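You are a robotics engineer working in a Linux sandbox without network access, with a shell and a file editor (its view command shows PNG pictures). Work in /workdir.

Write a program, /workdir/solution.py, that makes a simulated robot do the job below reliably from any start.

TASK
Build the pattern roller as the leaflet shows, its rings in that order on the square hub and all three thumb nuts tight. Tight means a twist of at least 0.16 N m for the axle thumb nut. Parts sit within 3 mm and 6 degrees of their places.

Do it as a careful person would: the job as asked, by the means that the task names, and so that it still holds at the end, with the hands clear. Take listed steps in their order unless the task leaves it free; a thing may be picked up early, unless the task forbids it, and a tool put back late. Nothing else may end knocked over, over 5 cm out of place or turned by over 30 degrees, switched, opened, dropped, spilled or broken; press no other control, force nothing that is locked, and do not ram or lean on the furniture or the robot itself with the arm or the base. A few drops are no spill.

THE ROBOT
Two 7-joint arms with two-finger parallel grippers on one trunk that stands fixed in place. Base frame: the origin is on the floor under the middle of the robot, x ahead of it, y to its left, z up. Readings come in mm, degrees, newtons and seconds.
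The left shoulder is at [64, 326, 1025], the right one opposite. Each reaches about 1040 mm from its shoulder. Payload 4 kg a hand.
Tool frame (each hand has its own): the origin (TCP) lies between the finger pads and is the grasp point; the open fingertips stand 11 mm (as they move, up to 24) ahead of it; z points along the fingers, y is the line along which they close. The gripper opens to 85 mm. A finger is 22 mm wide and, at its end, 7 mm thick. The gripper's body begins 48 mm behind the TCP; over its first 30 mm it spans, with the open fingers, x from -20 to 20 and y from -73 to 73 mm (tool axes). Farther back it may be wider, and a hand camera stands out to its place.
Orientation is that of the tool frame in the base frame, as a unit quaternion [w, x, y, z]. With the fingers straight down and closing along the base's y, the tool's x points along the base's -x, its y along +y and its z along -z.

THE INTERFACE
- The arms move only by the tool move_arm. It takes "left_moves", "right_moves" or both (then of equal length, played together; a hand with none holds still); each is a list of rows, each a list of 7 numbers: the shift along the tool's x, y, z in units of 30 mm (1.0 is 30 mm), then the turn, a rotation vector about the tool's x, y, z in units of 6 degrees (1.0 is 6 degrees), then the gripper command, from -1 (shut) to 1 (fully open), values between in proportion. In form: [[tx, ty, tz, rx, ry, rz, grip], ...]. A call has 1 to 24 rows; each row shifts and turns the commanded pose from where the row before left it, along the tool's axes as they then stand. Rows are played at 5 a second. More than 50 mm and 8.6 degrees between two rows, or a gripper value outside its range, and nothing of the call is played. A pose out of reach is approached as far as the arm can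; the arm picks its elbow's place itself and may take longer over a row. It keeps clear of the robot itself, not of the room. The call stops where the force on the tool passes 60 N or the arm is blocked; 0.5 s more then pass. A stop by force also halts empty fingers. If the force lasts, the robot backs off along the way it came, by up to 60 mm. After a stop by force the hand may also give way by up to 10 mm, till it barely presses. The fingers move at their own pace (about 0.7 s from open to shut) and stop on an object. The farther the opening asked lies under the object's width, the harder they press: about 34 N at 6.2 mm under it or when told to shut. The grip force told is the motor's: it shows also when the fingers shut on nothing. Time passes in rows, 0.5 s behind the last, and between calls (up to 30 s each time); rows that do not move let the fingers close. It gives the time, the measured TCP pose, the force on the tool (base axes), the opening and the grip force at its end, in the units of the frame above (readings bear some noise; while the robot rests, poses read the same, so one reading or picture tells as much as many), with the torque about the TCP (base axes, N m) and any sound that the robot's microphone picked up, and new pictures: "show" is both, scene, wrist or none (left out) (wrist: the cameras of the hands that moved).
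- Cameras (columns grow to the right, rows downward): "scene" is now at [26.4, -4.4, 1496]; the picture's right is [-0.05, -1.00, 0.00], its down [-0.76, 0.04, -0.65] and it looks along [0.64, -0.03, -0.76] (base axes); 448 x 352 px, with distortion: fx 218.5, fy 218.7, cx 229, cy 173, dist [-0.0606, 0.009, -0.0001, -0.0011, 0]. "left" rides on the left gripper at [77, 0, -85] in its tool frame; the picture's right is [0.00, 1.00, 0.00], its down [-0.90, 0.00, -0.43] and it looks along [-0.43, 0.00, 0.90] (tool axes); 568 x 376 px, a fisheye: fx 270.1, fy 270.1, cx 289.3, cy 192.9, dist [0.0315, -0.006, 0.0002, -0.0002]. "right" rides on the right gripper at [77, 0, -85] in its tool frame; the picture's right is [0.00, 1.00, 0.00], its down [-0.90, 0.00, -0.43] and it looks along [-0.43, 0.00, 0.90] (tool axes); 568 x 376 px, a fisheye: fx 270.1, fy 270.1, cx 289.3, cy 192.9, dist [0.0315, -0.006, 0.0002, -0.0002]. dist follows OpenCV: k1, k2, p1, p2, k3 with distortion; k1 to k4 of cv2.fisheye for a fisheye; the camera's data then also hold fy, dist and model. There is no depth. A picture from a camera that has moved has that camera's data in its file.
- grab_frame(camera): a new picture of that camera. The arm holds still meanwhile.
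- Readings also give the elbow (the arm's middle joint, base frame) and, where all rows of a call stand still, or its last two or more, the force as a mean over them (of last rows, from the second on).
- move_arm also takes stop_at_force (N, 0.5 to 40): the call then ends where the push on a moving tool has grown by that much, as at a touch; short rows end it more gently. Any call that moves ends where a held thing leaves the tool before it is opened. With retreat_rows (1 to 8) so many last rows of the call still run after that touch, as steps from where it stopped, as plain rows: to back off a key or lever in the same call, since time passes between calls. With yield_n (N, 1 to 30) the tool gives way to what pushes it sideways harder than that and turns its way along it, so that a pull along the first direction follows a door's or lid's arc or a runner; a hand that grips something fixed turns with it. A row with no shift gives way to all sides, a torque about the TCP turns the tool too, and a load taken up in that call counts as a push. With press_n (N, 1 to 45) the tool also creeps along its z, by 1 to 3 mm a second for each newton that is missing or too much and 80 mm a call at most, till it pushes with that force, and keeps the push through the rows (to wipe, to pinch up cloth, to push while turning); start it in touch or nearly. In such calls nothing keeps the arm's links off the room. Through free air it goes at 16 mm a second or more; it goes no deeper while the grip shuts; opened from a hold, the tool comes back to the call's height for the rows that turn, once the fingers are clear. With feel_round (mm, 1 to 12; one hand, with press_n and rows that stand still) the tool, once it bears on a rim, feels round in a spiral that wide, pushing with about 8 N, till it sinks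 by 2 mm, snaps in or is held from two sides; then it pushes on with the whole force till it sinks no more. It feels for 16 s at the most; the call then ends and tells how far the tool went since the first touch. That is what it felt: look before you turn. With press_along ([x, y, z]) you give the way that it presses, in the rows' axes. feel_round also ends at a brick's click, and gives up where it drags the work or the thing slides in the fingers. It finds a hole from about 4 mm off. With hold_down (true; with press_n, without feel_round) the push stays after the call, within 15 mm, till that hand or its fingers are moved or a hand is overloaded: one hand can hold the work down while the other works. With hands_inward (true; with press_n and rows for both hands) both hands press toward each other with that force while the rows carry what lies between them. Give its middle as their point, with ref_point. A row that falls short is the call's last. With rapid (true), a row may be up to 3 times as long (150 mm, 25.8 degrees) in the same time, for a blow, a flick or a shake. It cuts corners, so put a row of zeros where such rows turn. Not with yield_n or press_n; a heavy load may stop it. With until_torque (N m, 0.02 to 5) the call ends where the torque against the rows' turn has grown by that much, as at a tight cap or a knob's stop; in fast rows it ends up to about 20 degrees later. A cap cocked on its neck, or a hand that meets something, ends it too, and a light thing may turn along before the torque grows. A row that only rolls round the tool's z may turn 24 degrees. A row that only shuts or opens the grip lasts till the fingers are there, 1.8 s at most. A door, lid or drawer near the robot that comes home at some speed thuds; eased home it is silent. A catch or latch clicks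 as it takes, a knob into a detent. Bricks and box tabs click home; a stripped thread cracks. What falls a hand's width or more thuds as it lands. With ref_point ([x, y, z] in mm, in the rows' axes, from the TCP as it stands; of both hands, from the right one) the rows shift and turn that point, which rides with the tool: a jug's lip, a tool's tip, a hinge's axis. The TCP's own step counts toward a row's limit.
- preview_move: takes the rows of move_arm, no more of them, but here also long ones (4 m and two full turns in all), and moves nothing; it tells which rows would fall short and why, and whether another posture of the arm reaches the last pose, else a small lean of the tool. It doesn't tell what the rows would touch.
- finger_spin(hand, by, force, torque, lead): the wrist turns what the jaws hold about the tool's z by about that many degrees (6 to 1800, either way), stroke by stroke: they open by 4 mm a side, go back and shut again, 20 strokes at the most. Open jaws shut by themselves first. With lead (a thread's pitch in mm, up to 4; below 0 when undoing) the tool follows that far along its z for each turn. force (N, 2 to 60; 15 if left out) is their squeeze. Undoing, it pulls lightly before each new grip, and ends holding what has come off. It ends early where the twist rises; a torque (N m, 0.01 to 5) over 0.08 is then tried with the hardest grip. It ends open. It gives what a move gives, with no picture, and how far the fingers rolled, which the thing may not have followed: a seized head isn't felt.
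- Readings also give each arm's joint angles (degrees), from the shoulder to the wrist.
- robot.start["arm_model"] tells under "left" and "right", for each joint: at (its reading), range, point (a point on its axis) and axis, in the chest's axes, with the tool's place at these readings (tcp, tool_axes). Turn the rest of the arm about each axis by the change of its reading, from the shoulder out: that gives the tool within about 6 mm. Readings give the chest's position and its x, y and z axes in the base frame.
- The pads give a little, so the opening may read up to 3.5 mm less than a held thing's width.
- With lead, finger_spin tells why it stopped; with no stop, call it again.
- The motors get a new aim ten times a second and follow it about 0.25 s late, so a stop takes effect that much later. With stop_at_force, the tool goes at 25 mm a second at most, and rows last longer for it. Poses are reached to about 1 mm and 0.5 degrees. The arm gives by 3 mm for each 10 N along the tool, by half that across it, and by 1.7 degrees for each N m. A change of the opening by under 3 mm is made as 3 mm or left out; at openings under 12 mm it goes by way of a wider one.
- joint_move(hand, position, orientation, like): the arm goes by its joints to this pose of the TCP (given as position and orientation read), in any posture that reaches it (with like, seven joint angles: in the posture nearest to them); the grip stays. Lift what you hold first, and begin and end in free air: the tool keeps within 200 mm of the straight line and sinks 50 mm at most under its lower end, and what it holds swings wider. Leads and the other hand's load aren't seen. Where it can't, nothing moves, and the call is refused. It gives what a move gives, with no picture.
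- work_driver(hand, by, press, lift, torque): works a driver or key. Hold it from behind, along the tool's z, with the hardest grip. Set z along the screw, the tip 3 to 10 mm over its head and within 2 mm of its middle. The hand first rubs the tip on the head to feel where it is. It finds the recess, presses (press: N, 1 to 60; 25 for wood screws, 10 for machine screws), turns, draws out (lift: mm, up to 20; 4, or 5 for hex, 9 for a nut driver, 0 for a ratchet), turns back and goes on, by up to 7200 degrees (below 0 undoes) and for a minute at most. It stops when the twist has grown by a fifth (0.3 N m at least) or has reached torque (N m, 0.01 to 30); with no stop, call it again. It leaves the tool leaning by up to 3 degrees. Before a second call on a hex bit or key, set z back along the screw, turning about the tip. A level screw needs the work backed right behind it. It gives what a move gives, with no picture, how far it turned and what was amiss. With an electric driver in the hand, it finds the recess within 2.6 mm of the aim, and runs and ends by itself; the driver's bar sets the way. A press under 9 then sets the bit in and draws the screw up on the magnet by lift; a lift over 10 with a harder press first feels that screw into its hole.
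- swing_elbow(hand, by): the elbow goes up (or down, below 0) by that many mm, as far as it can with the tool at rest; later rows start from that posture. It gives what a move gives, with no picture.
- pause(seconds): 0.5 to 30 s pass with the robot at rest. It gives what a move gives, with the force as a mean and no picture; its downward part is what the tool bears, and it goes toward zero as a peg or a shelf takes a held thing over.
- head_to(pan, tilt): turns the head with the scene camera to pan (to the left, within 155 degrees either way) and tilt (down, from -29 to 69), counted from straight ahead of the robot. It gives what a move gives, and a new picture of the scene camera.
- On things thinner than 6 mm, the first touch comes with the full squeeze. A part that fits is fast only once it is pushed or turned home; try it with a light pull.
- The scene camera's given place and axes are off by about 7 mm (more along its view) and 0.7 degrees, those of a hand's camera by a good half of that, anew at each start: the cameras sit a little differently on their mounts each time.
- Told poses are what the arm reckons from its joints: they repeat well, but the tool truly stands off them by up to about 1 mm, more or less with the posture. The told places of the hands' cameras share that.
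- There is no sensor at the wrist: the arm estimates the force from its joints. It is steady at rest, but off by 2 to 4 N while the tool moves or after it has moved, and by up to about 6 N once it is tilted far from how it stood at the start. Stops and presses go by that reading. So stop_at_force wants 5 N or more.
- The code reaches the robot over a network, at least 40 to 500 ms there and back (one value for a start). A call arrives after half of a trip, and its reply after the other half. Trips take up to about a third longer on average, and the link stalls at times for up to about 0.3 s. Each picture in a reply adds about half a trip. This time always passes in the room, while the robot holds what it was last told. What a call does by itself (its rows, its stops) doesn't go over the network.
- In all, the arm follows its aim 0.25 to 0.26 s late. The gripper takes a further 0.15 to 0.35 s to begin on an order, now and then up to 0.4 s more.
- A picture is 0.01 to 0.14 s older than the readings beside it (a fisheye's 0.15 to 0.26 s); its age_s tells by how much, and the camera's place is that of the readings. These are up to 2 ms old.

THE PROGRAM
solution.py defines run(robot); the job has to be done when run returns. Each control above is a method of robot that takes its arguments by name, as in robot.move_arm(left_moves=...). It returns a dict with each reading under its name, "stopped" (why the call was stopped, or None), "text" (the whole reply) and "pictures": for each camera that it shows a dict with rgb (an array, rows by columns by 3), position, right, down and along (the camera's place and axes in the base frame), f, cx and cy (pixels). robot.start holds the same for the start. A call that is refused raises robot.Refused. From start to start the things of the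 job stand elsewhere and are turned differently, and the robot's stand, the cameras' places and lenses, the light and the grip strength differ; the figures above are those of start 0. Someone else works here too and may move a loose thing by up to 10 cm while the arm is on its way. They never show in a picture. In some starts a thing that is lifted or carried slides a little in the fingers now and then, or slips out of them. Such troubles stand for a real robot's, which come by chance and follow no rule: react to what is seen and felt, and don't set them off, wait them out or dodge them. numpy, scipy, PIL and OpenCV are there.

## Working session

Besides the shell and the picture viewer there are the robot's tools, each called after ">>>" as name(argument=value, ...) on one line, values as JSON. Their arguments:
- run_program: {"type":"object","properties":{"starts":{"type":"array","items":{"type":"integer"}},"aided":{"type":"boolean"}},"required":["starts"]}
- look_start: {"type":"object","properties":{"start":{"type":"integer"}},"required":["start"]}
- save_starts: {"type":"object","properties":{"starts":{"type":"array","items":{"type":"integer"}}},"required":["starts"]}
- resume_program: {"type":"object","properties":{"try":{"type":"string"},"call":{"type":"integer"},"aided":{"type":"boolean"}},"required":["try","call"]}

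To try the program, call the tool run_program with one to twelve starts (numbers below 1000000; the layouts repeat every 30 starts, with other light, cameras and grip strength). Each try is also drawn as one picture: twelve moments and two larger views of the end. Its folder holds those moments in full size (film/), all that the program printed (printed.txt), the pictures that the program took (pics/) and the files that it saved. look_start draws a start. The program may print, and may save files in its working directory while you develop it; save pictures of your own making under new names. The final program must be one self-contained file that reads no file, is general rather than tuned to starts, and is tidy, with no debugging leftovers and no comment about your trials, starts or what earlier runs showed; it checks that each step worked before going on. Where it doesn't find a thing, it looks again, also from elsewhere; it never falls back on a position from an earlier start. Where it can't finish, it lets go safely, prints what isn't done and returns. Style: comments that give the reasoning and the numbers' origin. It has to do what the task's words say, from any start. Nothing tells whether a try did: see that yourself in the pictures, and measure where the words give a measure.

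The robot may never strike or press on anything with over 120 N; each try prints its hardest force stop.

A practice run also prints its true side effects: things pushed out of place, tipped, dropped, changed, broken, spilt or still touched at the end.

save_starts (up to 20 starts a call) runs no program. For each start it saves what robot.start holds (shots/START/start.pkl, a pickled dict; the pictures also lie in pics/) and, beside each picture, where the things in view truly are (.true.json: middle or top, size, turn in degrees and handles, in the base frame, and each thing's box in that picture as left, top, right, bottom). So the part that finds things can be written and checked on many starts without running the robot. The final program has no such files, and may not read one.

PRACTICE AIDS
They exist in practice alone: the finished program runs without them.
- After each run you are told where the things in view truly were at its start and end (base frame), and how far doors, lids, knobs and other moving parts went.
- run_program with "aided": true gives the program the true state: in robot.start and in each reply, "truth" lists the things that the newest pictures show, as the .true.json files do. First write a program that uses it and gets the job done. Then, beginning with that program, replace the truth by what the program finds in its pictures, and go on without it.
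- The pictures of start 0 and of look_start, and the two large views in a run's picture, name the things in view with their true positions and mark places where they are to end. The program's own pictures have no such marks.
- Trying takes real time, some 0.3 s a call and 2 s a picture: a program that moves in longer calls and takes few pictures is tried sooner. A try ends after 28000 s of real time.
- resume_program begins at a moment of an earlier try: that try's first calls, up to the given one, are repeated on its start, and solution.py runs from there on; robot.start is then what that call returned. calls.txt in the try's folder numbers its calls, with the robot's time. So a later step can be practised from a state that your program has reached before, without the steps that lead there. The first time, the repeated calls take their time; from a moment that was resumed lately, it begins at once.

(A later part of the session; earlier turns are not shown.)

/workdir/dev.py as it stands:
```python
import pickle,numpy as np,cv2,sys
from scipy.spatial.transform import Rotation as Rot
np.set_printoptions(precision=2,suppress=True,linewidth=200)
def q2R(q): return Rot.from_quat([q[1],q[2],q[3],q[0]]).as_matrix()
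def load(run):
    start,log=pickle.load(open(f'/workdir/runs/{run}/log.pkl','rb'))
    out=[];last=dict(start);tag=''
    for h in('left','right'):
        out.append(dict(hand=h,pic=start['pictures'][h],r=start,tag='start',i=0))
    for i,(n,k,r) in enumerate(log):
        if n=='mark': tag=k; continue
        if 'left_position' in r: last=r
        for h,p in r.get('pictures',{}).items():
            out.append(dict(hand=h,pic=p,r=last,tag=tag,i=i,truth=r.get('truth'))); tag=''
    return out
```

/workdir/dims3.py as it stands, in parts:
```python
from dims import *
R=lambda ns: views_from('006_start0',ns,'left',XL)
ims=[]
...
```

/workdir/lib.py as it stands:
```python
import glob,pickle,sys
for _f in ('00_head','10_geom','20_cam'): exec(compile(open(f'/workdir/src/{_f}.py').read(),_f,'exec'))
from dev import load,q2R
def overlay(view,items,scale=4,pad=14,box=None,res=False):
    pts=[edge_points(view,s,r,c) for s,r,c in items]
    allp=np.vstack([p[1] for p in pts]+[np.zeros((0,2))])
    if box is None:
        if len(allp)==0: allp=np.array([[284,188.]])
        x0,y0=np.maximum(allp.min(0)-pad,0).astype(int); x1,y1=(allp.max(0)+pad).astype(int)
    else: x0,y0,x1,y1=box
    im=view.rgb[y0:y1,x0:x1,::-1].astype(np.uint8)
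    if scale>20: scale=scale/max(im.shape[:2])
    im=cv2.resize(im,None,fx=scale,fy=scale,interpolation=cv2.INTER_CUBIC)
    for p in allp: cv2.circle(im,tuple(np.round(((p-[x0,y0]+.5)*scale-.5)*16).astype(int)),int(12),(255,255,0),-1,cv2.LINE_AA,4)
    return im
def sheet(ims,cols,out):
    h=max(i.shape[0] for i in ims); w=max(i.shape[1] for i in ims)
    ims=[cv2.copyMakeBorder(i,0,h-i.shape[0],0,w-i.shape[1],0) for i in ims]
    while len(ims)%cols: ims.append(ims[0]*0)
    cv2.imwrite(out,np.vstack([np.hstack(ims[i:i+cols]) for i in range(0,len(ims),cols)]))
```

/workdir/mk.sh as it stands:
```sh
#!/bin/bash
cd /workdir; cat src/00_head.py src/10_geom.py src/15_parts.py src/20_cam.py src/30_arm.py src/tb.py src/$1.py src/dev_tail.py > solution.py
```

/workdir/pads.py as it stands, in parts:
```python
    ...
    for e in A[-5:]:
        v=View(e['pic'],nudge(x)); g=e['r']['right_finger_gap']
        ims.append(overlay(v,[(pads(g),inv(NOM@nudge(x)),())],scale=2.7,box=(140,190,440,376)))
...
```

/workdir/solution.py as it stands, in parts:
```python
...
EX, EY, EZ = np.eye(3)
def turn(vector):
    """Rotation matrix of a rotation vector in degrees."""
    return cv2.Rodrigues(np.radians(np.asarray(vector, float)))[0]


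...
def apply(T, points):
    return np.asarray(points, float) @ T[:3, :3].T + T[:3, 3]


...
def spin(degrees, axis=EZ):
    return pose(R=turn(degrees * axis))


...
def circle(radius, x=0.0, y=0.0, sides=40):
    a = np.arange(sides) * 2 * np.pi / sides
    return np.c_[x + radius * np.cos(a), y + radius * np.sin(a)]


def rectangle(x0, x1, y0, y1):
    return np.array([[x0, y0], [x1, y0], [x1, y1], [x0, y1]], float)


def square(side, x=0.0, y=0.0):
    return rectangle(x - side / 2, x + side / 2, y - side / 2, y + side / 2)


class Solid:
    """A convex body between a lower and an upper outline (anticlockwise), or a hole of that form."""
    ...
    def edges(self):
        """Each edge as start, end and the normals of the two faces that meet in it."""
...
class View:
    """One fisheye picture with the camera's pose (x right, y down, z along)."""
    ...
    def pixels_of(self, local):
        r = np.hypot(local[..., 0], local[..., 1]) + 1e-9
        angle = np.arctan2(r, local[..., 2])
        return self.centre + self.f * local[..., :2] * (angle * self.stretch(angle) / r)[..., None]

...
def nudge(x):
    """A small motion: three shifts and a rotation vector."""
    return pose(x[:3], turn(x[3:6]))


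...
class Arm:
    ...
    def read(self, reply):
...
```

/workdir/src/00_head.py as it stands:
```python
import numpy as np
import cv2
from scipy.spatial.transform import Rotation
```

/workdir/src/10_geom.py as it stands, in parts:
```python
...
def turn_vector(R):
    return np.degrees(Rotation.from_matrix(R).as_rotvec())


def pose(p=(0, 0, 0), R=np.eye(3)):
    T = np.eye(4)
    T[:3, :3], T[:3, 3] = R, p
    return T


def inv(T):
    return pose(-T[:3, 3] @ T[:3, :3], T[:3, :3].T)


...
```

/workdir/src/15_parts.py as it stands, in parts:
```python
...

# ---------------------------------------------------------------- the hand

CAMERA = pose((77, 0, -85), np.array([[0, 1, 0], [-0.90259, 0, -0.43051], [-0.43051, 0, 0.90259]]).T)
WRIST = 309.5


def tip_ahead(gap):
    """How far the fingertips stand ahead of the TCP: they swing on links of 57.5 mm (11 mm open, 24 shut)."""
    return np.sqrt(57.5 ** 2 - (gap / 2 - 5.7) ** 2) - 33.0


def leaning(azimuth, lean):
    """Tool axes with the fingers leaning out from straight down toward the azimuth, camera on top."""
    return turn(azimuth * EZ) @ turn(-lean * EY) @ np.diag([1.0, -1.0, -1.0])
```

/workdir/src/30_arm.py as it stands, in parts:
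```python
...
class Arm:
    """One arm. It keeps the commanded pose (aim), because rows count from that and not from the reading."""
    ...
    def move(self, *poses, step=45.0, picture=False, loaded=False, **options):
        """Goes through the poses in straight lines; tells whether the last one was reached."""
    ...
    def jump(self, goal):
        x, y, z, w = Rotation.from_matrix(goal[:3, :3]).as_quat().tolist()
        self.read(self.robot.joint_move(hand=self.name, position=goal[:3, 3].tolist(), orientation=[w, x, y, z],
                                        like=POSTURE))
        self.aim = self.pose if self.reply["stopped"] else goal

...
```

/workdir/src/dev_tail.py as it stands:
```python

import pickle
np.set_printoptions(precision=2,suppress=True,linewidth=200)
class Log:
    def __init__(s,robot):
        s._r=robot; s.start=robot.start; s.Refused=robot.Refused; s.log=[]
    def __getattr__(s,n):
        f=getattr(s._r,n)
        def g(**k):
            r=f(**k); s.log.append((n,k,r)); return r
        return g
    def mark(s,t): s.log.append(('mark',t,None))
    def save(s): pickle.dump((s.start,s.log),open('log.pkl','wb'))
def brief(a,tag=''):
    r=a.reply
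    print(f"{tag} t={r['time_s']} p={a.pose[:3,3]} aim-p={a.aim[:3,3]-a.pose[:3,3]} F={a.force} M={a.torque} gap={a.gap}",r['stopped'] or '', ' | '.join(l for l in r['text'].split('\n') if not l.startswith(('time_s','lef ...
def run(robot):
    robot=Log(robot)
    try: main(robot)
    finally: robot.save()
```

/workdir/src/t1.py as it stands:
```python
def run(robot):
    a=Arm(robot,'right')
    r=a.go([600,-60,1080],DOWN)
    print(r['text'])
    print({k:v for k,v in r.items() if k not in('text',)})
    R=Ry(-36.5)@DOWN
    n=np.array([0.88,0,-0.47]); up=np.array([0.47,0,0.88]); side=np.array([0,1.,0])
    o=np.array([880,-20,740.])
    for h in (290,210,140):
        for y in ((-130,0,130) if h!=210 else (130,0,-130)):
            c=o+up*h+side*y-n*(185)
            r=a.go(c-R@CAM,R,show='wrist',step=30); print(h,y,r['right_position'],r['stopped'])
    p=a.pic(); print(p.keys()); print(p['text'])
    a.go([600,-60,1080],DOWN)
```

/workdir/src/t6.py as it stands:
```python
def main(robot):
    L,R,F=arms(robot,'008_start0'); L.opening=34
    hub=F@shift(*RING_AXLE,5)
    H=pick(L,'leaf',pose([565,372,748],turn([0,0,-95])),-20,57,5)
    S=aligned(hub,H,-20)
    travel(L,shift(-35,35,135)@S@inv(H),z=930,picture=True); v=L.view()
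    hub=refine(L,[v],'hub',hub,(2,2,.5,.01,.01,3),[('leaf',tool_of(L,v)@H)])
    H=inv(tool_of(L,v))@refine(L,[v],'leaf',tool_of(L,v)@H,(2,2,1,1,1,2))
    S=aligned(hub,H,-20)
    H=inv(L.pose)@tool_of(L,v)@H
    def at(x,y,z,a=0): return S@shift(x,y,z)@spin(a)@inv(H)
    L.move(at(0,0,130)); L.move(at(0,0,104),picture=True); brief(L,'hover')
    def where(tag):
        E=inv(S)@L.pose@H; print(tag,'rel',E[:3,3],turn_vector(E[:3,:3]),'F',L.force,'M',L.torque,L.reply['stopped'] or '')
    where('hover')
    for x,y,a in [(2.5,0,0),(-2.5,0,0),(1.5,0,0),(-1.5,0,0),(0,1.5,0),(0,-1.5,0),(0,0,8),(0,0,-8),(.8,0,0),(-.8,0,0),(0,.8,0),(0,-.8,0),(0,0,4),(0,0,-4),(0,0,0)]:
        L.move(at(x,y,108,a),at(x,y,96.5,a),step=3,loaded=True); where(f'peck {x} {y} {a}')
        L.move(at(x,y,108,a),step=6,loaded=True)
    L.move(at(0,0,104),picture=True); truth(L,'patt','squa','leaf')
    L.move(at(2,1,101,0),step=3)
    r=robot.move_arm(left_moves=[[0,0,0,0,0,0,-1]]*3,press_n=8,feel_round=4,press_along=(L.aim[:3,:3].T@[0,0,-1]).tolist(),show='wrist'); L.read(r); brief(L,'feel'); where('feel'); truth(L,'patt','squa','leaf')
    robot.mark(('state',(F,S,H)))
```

View /workdir/v/s.png

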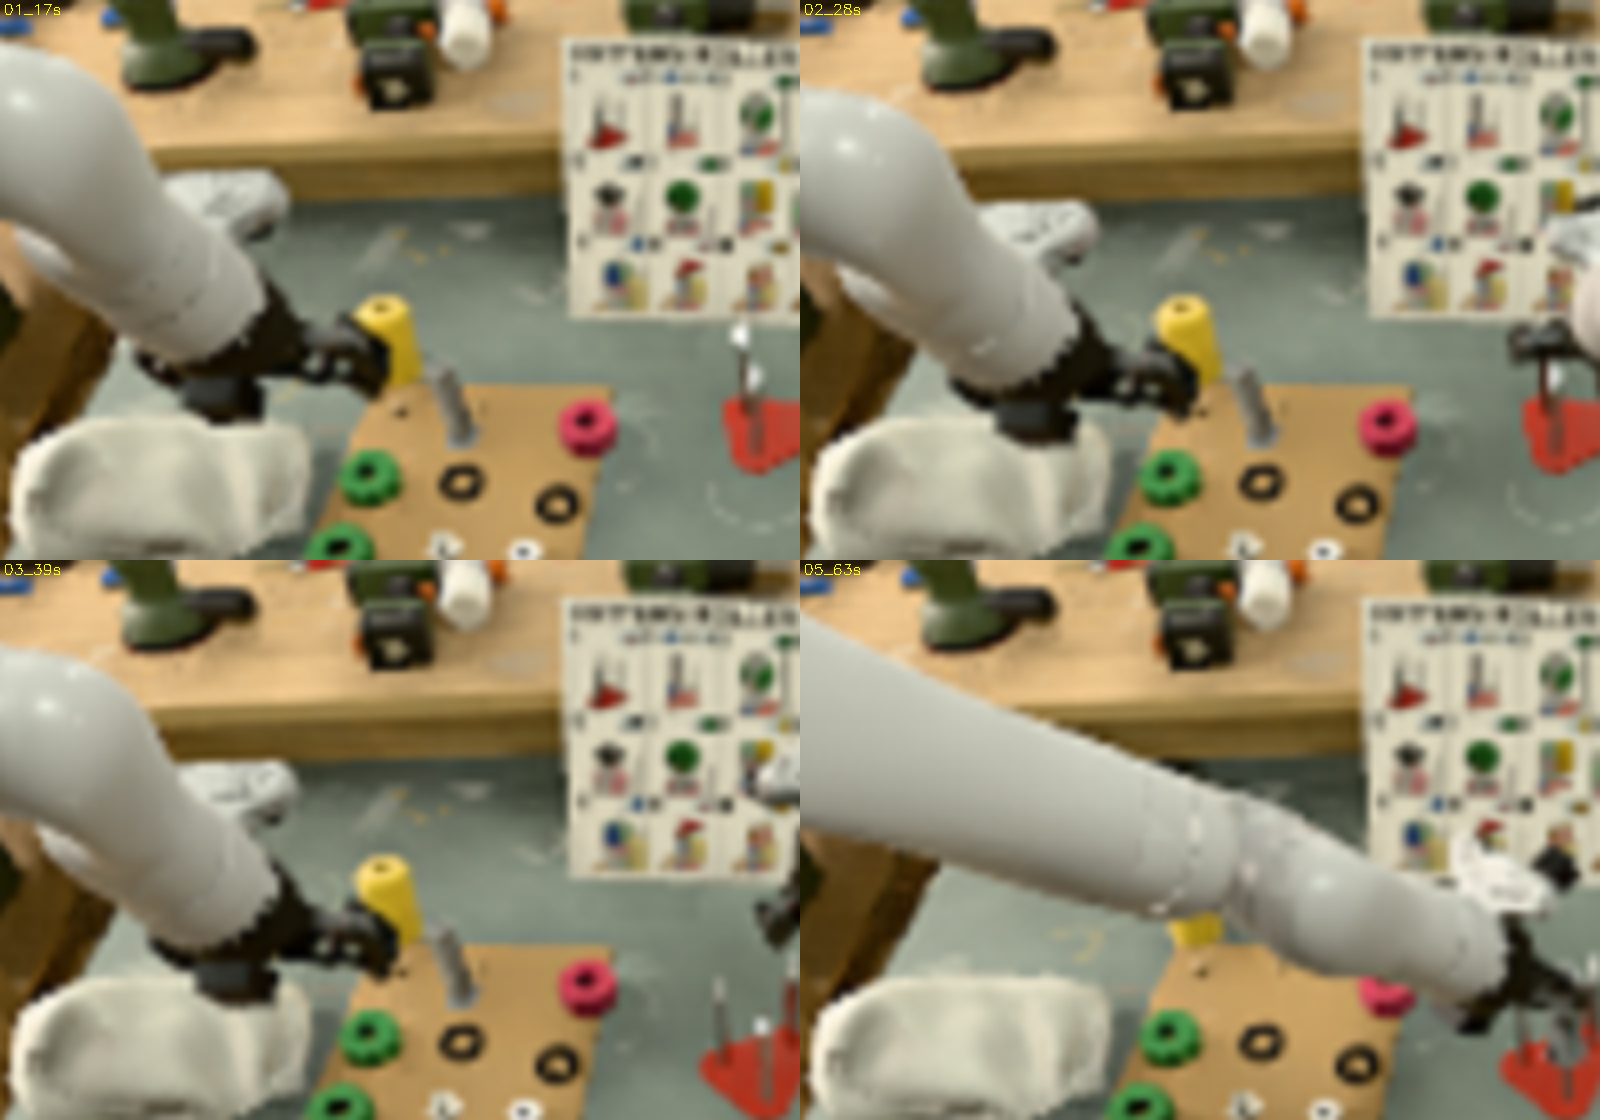

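```bash
cd /workdir && cat > src/t8.py <<'E'
def camera_at(p,az,lean):
    return pose(p,leaning(az,lean)@CAMERA[:3,:3])@inv(CAMERA)
def main(robot):
    L=Arm(robot,'left'); R=Arm(robot,'right')
    for a in (L,R): a.jump(camera_at(np.array([570,330*a.side,1080]),0,30))
    def rows(a,T): 
        e=inv(a.aim)@T; return [[*(e[:3,3]/30),*(turn_vector(e[:3,:3])/6),1]]
    for T in (pose([900,-300,800],leaning(0,0)),pose([600,-300,900],leaning(170,0)),pose([600,-300,900],leaning(20,30))):
        r=robot.preview_move(right_moves=rows(R,T)); print({k:v for k,v in r.items() if k!='pictures'})
    R.move(pose([600,-130,950],leaning(0,0)))
    L.move(camera_at([600,130,1050],-90,105),picture=True)
    for az,o in ((45,85),(90,85),(90,30),(-45,30),(-90,30),(0,30)):
        R.opening=o; R.move(pose([600,-130,950],leaning(az,0))); print(R.joints); robot.grab_frame(camera='left')
E
./mk.sh t8
```

```text
(no output)
```

>>> run_program(starts=[0], aided=true)

```text
start 0: the program ran to its end; ended at 40 s after 19 calls; force stops 0; side effects: none; picture: runs/011_start0/film.png
truly, at the start (base frame, mm): pattern roller frame middle [719.0, -42.0, 803.0], turned 10.0 degrees; square hub middle [718.0, 286.0, 798.0], turned -128.0 degrees; leaf ring middle [565.0, 372.0, 760.0], turned -95.0 degrees; ring spacer middle [654.0, 276.0, 752.0], turned -95.0 degrees; flower ring middle [710.0, 155.0, 762.0], turned -132.0 degrees; ring spacer middle [622.0, 178.0, 752.0], turned -10.0 degrees; leaf ring middle [656.0, 364.0, 760.0], turned -95.0 degrees; flanged bush middle [573.0, 280.0, 758.0], turned 179.0 degrees; foam feed sleeve middle [823.0, 371.0, 787.0], turned -86.0 degrees; flanged bush middle [552.0, 199.0, 760.0], turned -95.0 degrees;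 tie sleeve middle [685.0, -146.0, 752.0], turned -5.0 degrees; tie sleeve middle [669.0, -396.0, 765.0], turned -55.0 degrees; roller handle middle [758.0, -343.0, 763.0], turned 85.0 degrees; top plate middle [751.0, -254.0, 759.0], turned -95.0 degrees; axle thumb nut middle [510.0, -300.0, 747.0], turned -106.0 degrees; axle thumb nut middle [569.0, -193.0, 755.0], turned -60.0 degrees
truly, at the end (base frame, mm): pattern roller frame middle [719.0, -42.0, 803.0], turned 10.0 degrees; square hub middle [718.0, 286.0, 798.0], turned -128.0 degrees; leaf ring middle [565.0, 372.0, 760.0], turned -95.0 degrees; ring spacer middle [654.0, 276.0, 752.0], turned -95.0 degrees; flower ring middle [710.0, 155.0, 762.0], turned -132.0 degrees; ring spacer middle [622.0, 178.0, 752.0], turned -10.0 degrees; leaf ring middle [656.0, 364.0, 760.0], turned -95.0 degrees; flanged bush middle [573.0, 280.0, 758.0], turned 179.0 degrees; foam feed sleeve middle [823.0, 371.0, 787.0], turned -86.0 degrees; flanged bush middle [552.0, 199.0, 760.0], turned -95.0 degrees; tie sleeve middle [685.0, -146.0, 752.0], turned -5.0 degrees; tie sleeve middle [669.0, -396.0, 765.0], turned -55.0 degrees; roller handle middle [758.0, -343.0, 763.0], turned 85.0 degrees; top plate middle [751.0, -254.0, 759.0], turned -95.0 degrees; axle thumb nut middle [510.0, -300.0, 747.0], turned -106.0 degrees; axle thumb nut middle [569.0, -193.0, 755.0], turned -60.0 degrees
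0, 803.0], 'size': [106.0, 113.0, 127.0], 'yaw': 10.0, 'tilt': 0, 'foot_top_z': [740.0, 867.0]}, {'name': 'square hub', 'centre': [718.0, 286.0, 798.0], 'size': [38.0, 38.0, 100.0], 'yaw': -128.0, 'tilt': 0, 'foot_top_z': [748.0, 848.0]}, {'name': 'leaf ring', 'centre': [565.0, 372.0, 760.0], 'size': [57.0, 57.0, 24.0], 'yaw': -95.0, 'tilt': 0, 'foot_top_z': [748.0, 772.0]}, {'name': 'ring spacer', 'centre': [654.0, 276.0, 752.0], 'size': [44.0, 44.0, 8.0], 'yaw': -95.0, 'tilt': 0, 'foot_top_z': [748.0, 756.0]}, {'name': 'flower ring', 'centre': [710.0, 155.0, 762.0], 'size': [57.0, 57.0, 28.0], 'yaw': -132.0, 'tilt': 0, 'foot_top_z': [748.0, 776.0]}, {'name': 'ring spacer', 'centre': [622.0, 178.0, 752.0], 'size': [44.0, 44.0, 8.0], 'yaw': -10.0, 'tilt': 0, 'foot_top_z': [748.0, 756.0]}, {'name': 'leaf ring', 'centre': [656.0, 364.0, 760.0], 'size': [57.0, 57.0, 24.0], 'yaw': -95.0, 'tilt': 0, 'foot_top_z': [748.0, 772.0]}, {'name': 'flanged bush', 'centre': [573.0, 280.0, 758.0], 'size': [28.0, 28.0, 21.0], 'yaw': 179.0, 'tilt': 0, 'foot_top_z': [748.0, 769.0]}, {'name': 'foam feed sleeve', 'centre': [823.0, 371.0, 787.0], 'size': [55.0, 55.0, 84.0], 'yaw': -86.0, 'tilt': 12, 'foot_top_z': [739.0, 834.0]}, {'name': 'flanged bush', 'centre': [552.0, 199.0, 760.0], 'size': [28.0, 28.0, 21.0], 'yaw': -95.0, 'tilt': 180, 'foot_top_z': [750.0, 771.0]}, {'name': 'tie sleeve', 'centre': [685.0, -146.0, 752.0], 'size': [26.0, 26.0, 35.0], 'yaw': -5.0, 'tilt': 90, 'foot_top_z': [735.0, 769.0]}, {'name': 'tie sleeve', 'centre': [669.0, -396.0, 765.0], 'size': [26.0, 26.0, 35.0], 'yaw': -55.0, 'tilt': 0, 'foot_top_z': [748.0, 783.0]}, {'name': 'roller handle', 'centre': [758.0, -343.0, 763.0], 'size': [29.0, 131.0, 30.0], 'yaw': 85.0, 'tilt': 0, 'foot_top_z': [747.0, 778.0]}, {'name':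 'top plate', 'centre': [751.0, -254.0, 759.0], 'size': [88.0, 93.0, 6.0], 'yaw': -95.0, 'tilt': 0, 'foot_top_z': [756.0, 762.0]}, {'name': 'axle thumb nut', 'centre': [510.0, -300.0, 747.0], 'size': [28.0, 28.0, 14.0], 'yaw': -106.0, 'tilt': 0, 'foot_top_z': [740.0, 754.0]}, {'name': 'axle thumb nut', 'centre': [569.0, -193.0, 755.0], 'size': [28.0, 28.0, 14.0], 'yaw': -60.0, 'tilt': 0, 'foot_top_z': [748.0, 762.0]}]}
[  7.8  43.1 -25.9  64.6  17.9  75.9  13.2]
[  3.1  45.4 -37.   64.6  26.   77.5  53.1]
[  3.1  45.3 -37.   64.6  25.9  77.5  53. ]
[ 17.6  40.6  -5.3  65.2   3.6  74.1 -67.5]
[  23.    40.4    5.8   65.4   -4.    74.3 -107.5]
[ 12.7  41.7 -15.6  64.7  10.8  75.1 -27.3]
```

```bash
cd /workdir && grep -o "'text': '[^}]\{0,420\}" runs/011_start0/printed.txt | cut -c1-420; cut -c1-150 runs/011_start0/printed.txt | head -3
python - <<'E'
s=open('src/15_parts.py').read()
s=s[:s.index('# ---------------------------------------------------------------- the hand')].rstrip()+'\n'
open('src/15_parts.py','w').write(s)
open('src/17_hand.py','w').write('''

# ---------------------------------------------------------------- the hand

CAMERA = pose((77, 0, -85), np.array([[0, 1, 0], [-0.90259, 0, -0.43051], [-0.43051, 0, 0.90259]]).T)
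WRIST = 309.5


def tip_ahead(gap):
    """How far the fingertips stand ahead of the TCP: they swing on links of 57.5 mm (11 mm open, 24 shut)."""
    return np.sqrt(57.5 ** 2 - (gap / 2 - 5.7) ** 2) - 33.0


def leaning(azimuth, lean):
    """Tool axes with the fingers leaning out from straight down toward the azimuth, camera on top."""
    return turn(azimuth * EZ) @ turn(-lean * EY) @ np.diag([1.0, -1.0, -1.0])


@lru_cache(None)
def hand_solids(gap):
    """The hand in the tool frame: two pads first, then the fingers' links, then all behind the palm."""
    half, tip = gap / 2, tip_ahead(gap)
    links = [(11, tip - 37.5, (half, half + 7.5), tip, (half, half + 7.5)),
             (11, tip - 37.5, (half, half + 15), tip - 17, (half, half + 12)),
             (13.5, tip - 58, (half + 1, half + 32), tip - 34, (half + 1, half + 20)),
             (19.5, -80, (6, 20), tip - 40, (half + 1, half + 13)),
             (14, -92, (25, 62), tip - 52, (half + 15, half + 32))]
    solids = [Solid(rectangle(-x, x, *back), z0, z1, rectangle(-x, x, *front), spin(side))
              for x, z0, back, z1, front in links for side in (0, 180)]
    return solids + [Solid(rectangle(-30, 30, -38, 38), -90, -64, rectangle(-20, 20, -34, 34)),
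                     Solid(circle(39, sides=12), -140, -88), Solid(circle(48, sides=12), -340, -140),
                     Solid(square(36), -34, -2, place=CAMERA), Solid(rectangle(30, 75, -46, 46), -170, -135)]
''')
s=open('src/00_head.py').read()
open('src/00_head.py','w').write('from functools import lru_cache\n\n'+s)
s=open('lib.py').read().replace("('00_head','10_geom','20_cam')","[f[13:-3] for f in sorted(glob.glob('/workdir/src/[0-9]*.py'))]")
open('lib.py','w').write(s)
E
cat > mk.sh <<'E'
#!/bin/bash
cd /workdir; cat src/[0-9]*.py src/tb.py src/$1.py src/dev_tail.py > solution.py
E
cat > handv.py <<'E'
from lib import *
ims=[]
def draw(v,T,g,sc=1.5):
    im=cv2.resize(v.rgb[...,::-1].astype(np.uint8),None,fx=sc,fy=sc,interpolation=cv2.INTER_CUBIC)
    im=(255*(im/255.)**.6).astype(np.uint8)
    for s in hand_solids(g):
        for a,b,_,_ in s.edges():
            P=apply(inv(v.pose)@T,np.linspace(a,b,8))
            if P[:,2].min()<5: continue
            p=(v.pixels_of(P)+.5)*sc-.5
            cv2.polylines(im,[np.round(p*16).astype(np.int32)],False,(255,255,0),1,cv2.LINE_AA,4)
    return im
E=[e for e in load('011_start0') if e['hand']=='left'][1:]
for e in E:
    v=View(e['pic'],nudge(np.array([0.27,.14,6.0,.22,-.43,.09]))); r=e['r']
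    ims.append(draw(v,pose(r['right_position'],q2R(r['right_orientation'])),r['right_finger_gap'],2)[0:600,330:830])
sheet(ims,4,'v/s.png')
E
python handv.py
```

```text
'text': 'right hand would fall short: row 1 (row 1: joint 4 at its end (1 is at the shoulder); short by 87.0 mm and 7.0 degrees; no clear posture reaches the last pose from here)', 'right hand would fall short': 'row 1 (row 1: joint 4 at its end (1 is at the shoulder); short by 87.0 mm and 7.0 degrees; no clear posture reaches the last pose from here)', 'truth': [{'name': 'pattern roller frame', 'centre': [719.0, -42
'text': 'every row is in reach', 'every row is in reach': '', 'truth': [{'name': 'pattern roller frame', 'centre': [719.0, -42.0, 803.0], 'size': [106.0, 113.0, 127.0], 'yaw': 10.0, 'tilt': 0, 'foot_top_z': [740.0, 867.0]
'text': 'every row is in reach', 'every row is in reach': '', 'truth': [{'name': 'pattern roller frame', 'centre': [719.0, -42.0, 803.0], 'size': [106.0, 113.0, 127.0], 'yaw': 10.0, 'tilt': 0, 'foot_top_z': [740.0, 867.0]
{'stopped': None, 'text': 'right hand would fall short: row 1 (row 1: joint 4 at its end (1 is at the shoulder); short by 87.0 mm and 7.0 degrees; no 
{'stopped': None, 'text': 'every row is in reach', 'every row is in reach': '', 'truth': [{'name': 'pattern roller frame', 'centre': [719.0, -42.0, 80
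{'stopped': None, 'text': 'every row is in reach', 'every row is in reach': '', 'truth': [{'name': 'pattern roller frame', 'centre': [719.0, -42.0, 80
```

View /workdir/v/s.png

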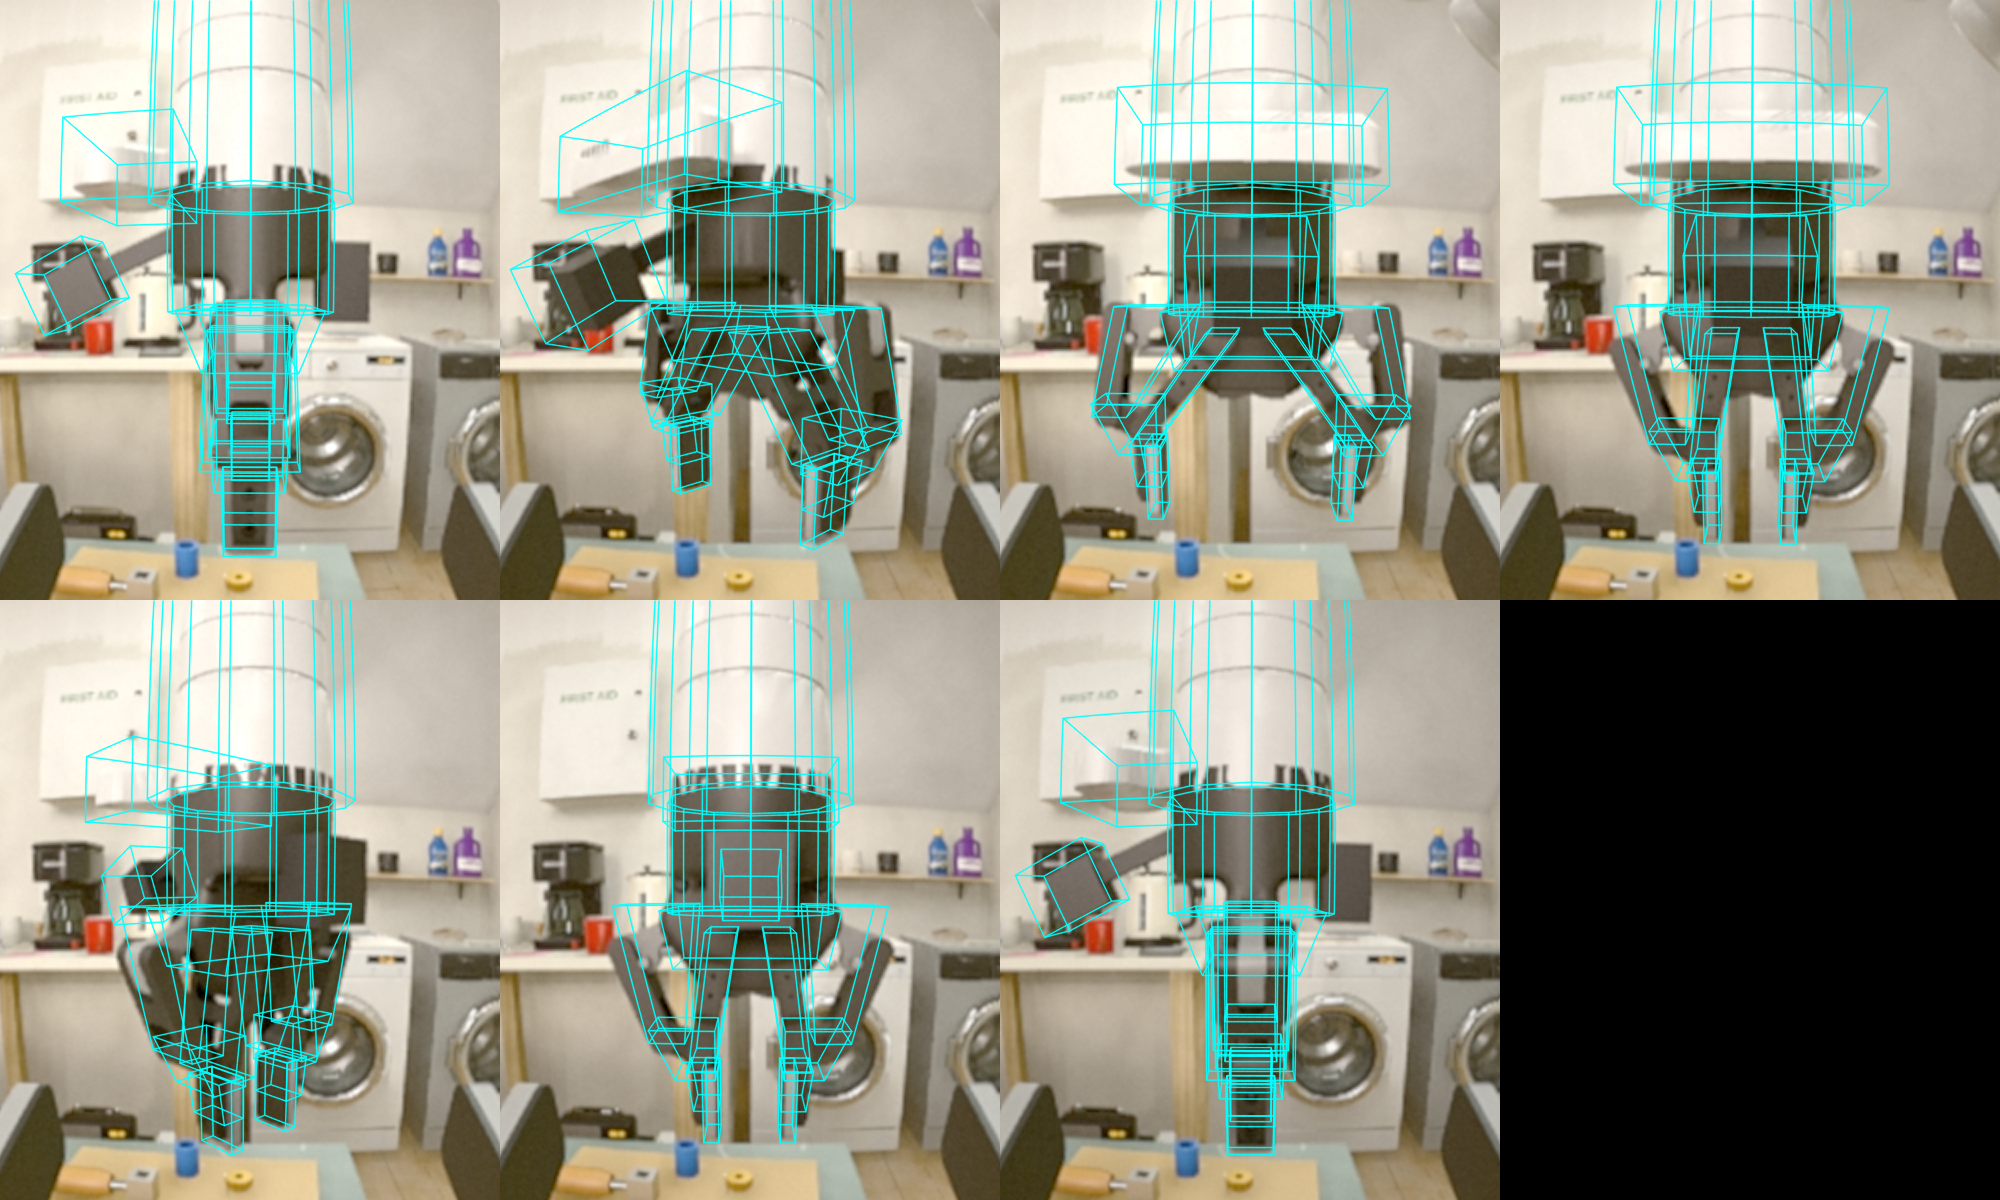

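```bash
cd /workdir && python - <<'E'
s=open('src/17_hand.py').read()
s=s.replace("(11, tip - 37.5, (half, half + 15), tip - 17, (half, half + 12)),","(11, tip - 37.5, (half, half + 18), tip - 8, (half, half + 12)),")
s=s.replace("(13.5, tip - 58, (half + 1, half + 32), tip - 34, (half + 1, half + 20)),","(13.5, tip - 58, (half + 1, half + 32), tip - 34, (half + 1, half + 23)),")
s=s.replace("(14, -92, (25, 62), tip - 52, (half + 15, half + 32))]","(14, -92, (25, 71 - 0.15 * half), tip - 52, (half + 15, half + 33))]")
a=s.index("    return solids + [")
s=s[:a]+'''    palm = Solid(rectangle(-22, 22, -38, 38), -90, -50, rectangle(-16, 16, -24, 24))
    return solids + [palm, Solid(circle(39, sides=12), -140, -88), Solid(circle(46, sides=12), -340, -140),
                     Solid(rectangle(-58, -30, -21, 21), -123, -83), Solid(square(30), -29, 0, place=CAMERA),
                     Solid(rectangle(30, 72, -46, 46), -165, -140)]
'''
open('src/17_hand.py','w').write(s)
E
cat > masks.py <<'E'
from lib import *
ims=[]
def hull(v,g):
    m=np.zeros(v.rgb.shape[:2],np.uint8)
    back=inv(CAMERA@v.mount)
    for s in hand_solids(g)[:11]:
        P=np.vstack([np.linspace(a,b,6) for a,b,_,_ in s.edges()])
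        cv2.fillConvexPoly(m,cv2.convexHull(np.round(v.pixels_of(apply(back,P))).astype(np.int32)),1)
    return m
for run,idx in (('008_start0',(2,3,4,6,9)),('009_start0',(2,4)),('006_start0',(-5,-4))):
  E=load(run)
  for i in idx:
    e=E[i]; h=e['hand']; X=nudge(np.array([0.27,.14,6.0,.22,-.43,.09] if h=='left' else [1.5,2.1,-4.6,-.04,0,.2]))
    v=View(e['pic'],X); v.mount=X; m=hull(v,e['r'][h+'_finger_gap'])
    im=(255*(v.rgb[...,::-1]/255)**.6).astype(np.uint8); cv2.drawContours(im,cv2.findContours(m,cv2.RETR_LIST,cv2.CHAIN_APPROX_NONE)[0],-1,(255,255,0)); ims.append(im[170:])
sheet(ims,3,'v/s.png')
E
python masks.py
```

```text
Traceback (most recent call last):
  File "/workdir/masks.py", line 11, in <module>
    E=load(run)
  File "/workdir/dev.py", line 9, in load
    out.append(dict(hand=h,pic=start['pictures'][h],r=start,tag='start',i=0))
                               ~~~~~~~~~~~~~~~~~^^^
KeyError: 'right'
```

View /workdir/v/s.png

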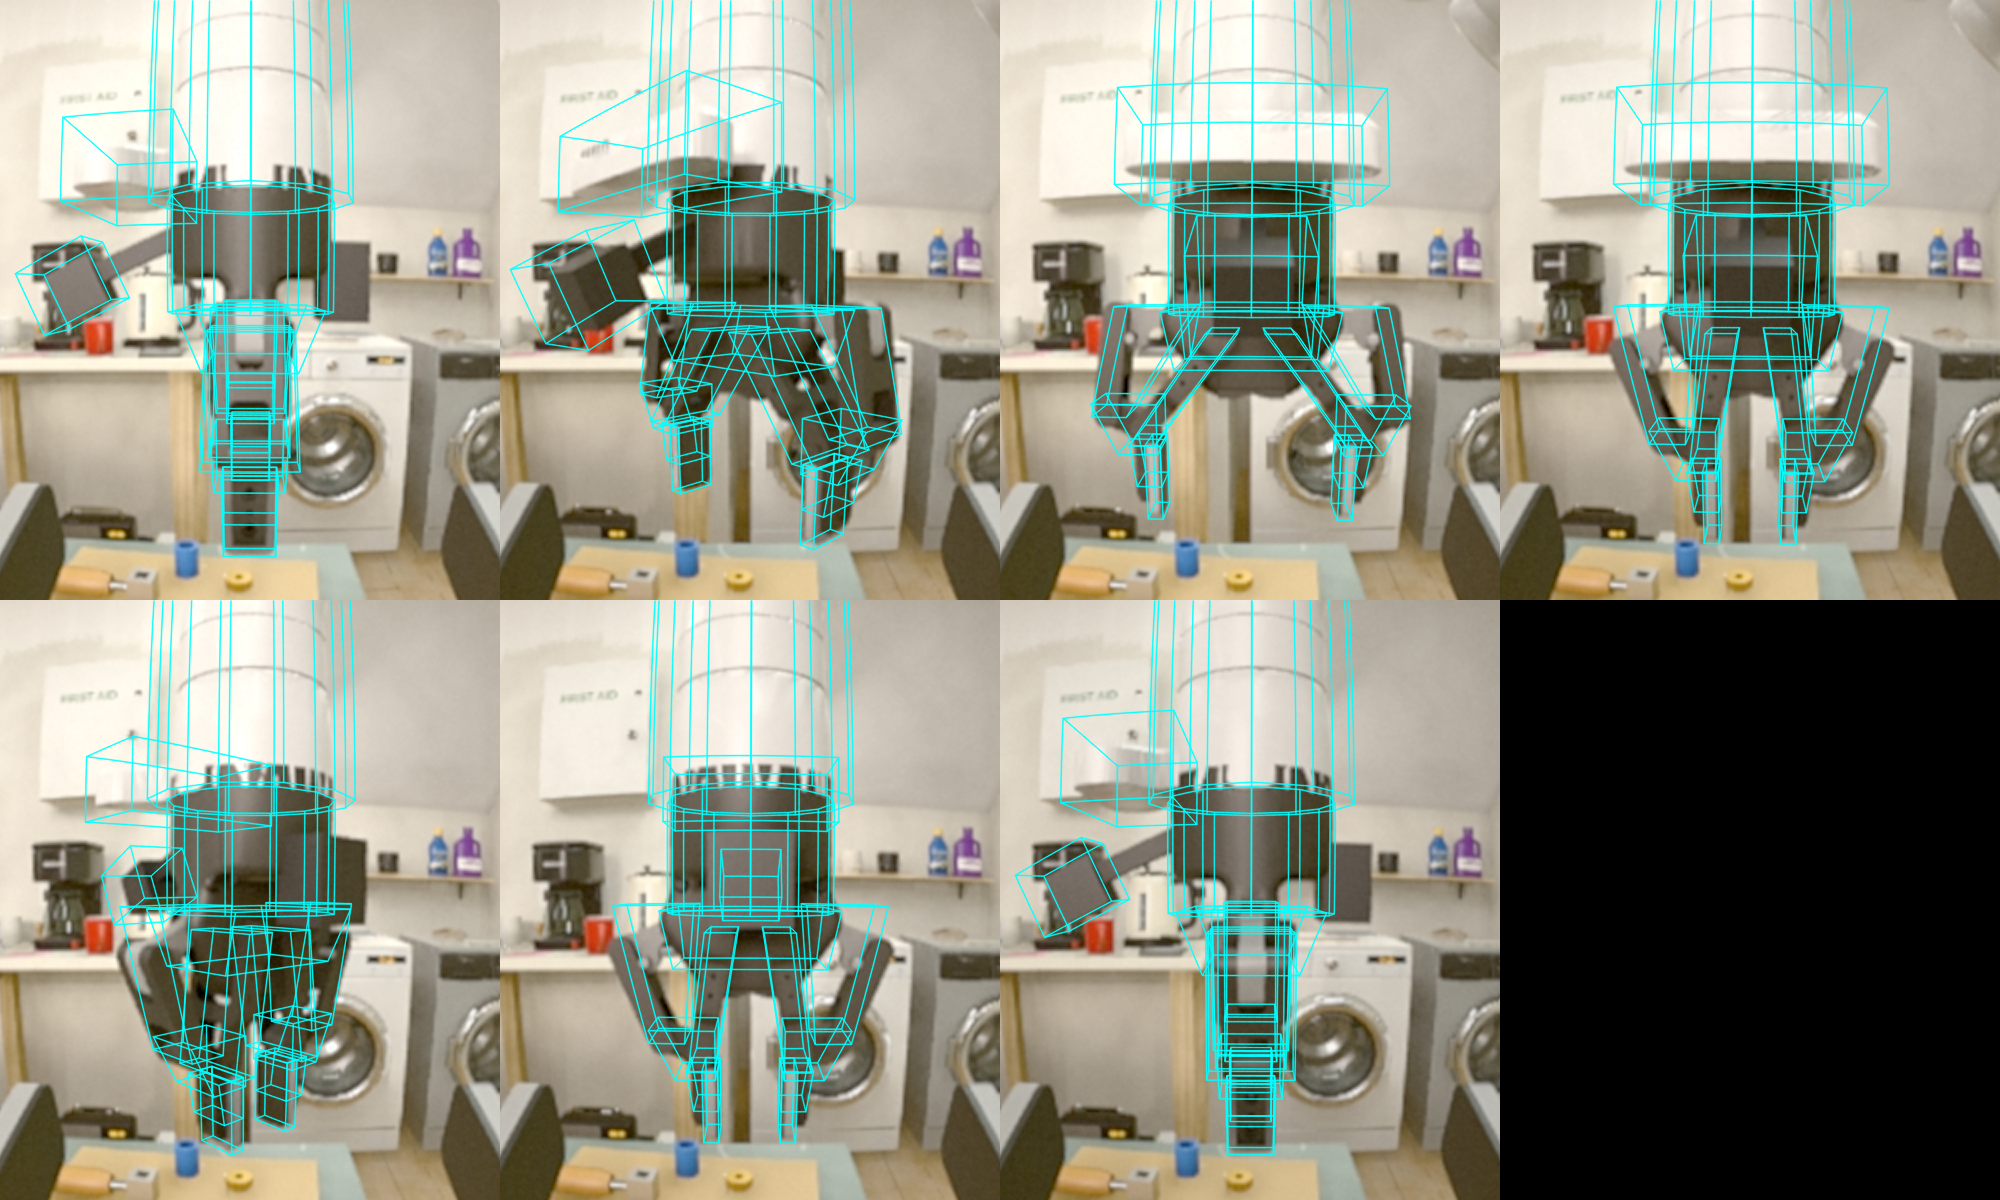

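```bash
cd /workdir && sed -i "s/for h in('left','right'):/for h in [h for h in('left','right') if h in start['pictures']]:/" dev.py && sed -i 's/(2,3,4,6,9)/(2,4,6)/;s/(2,4))/(2,))/' masks.py && rm v/s.png && python masks.py
```

```text
(no output)
```

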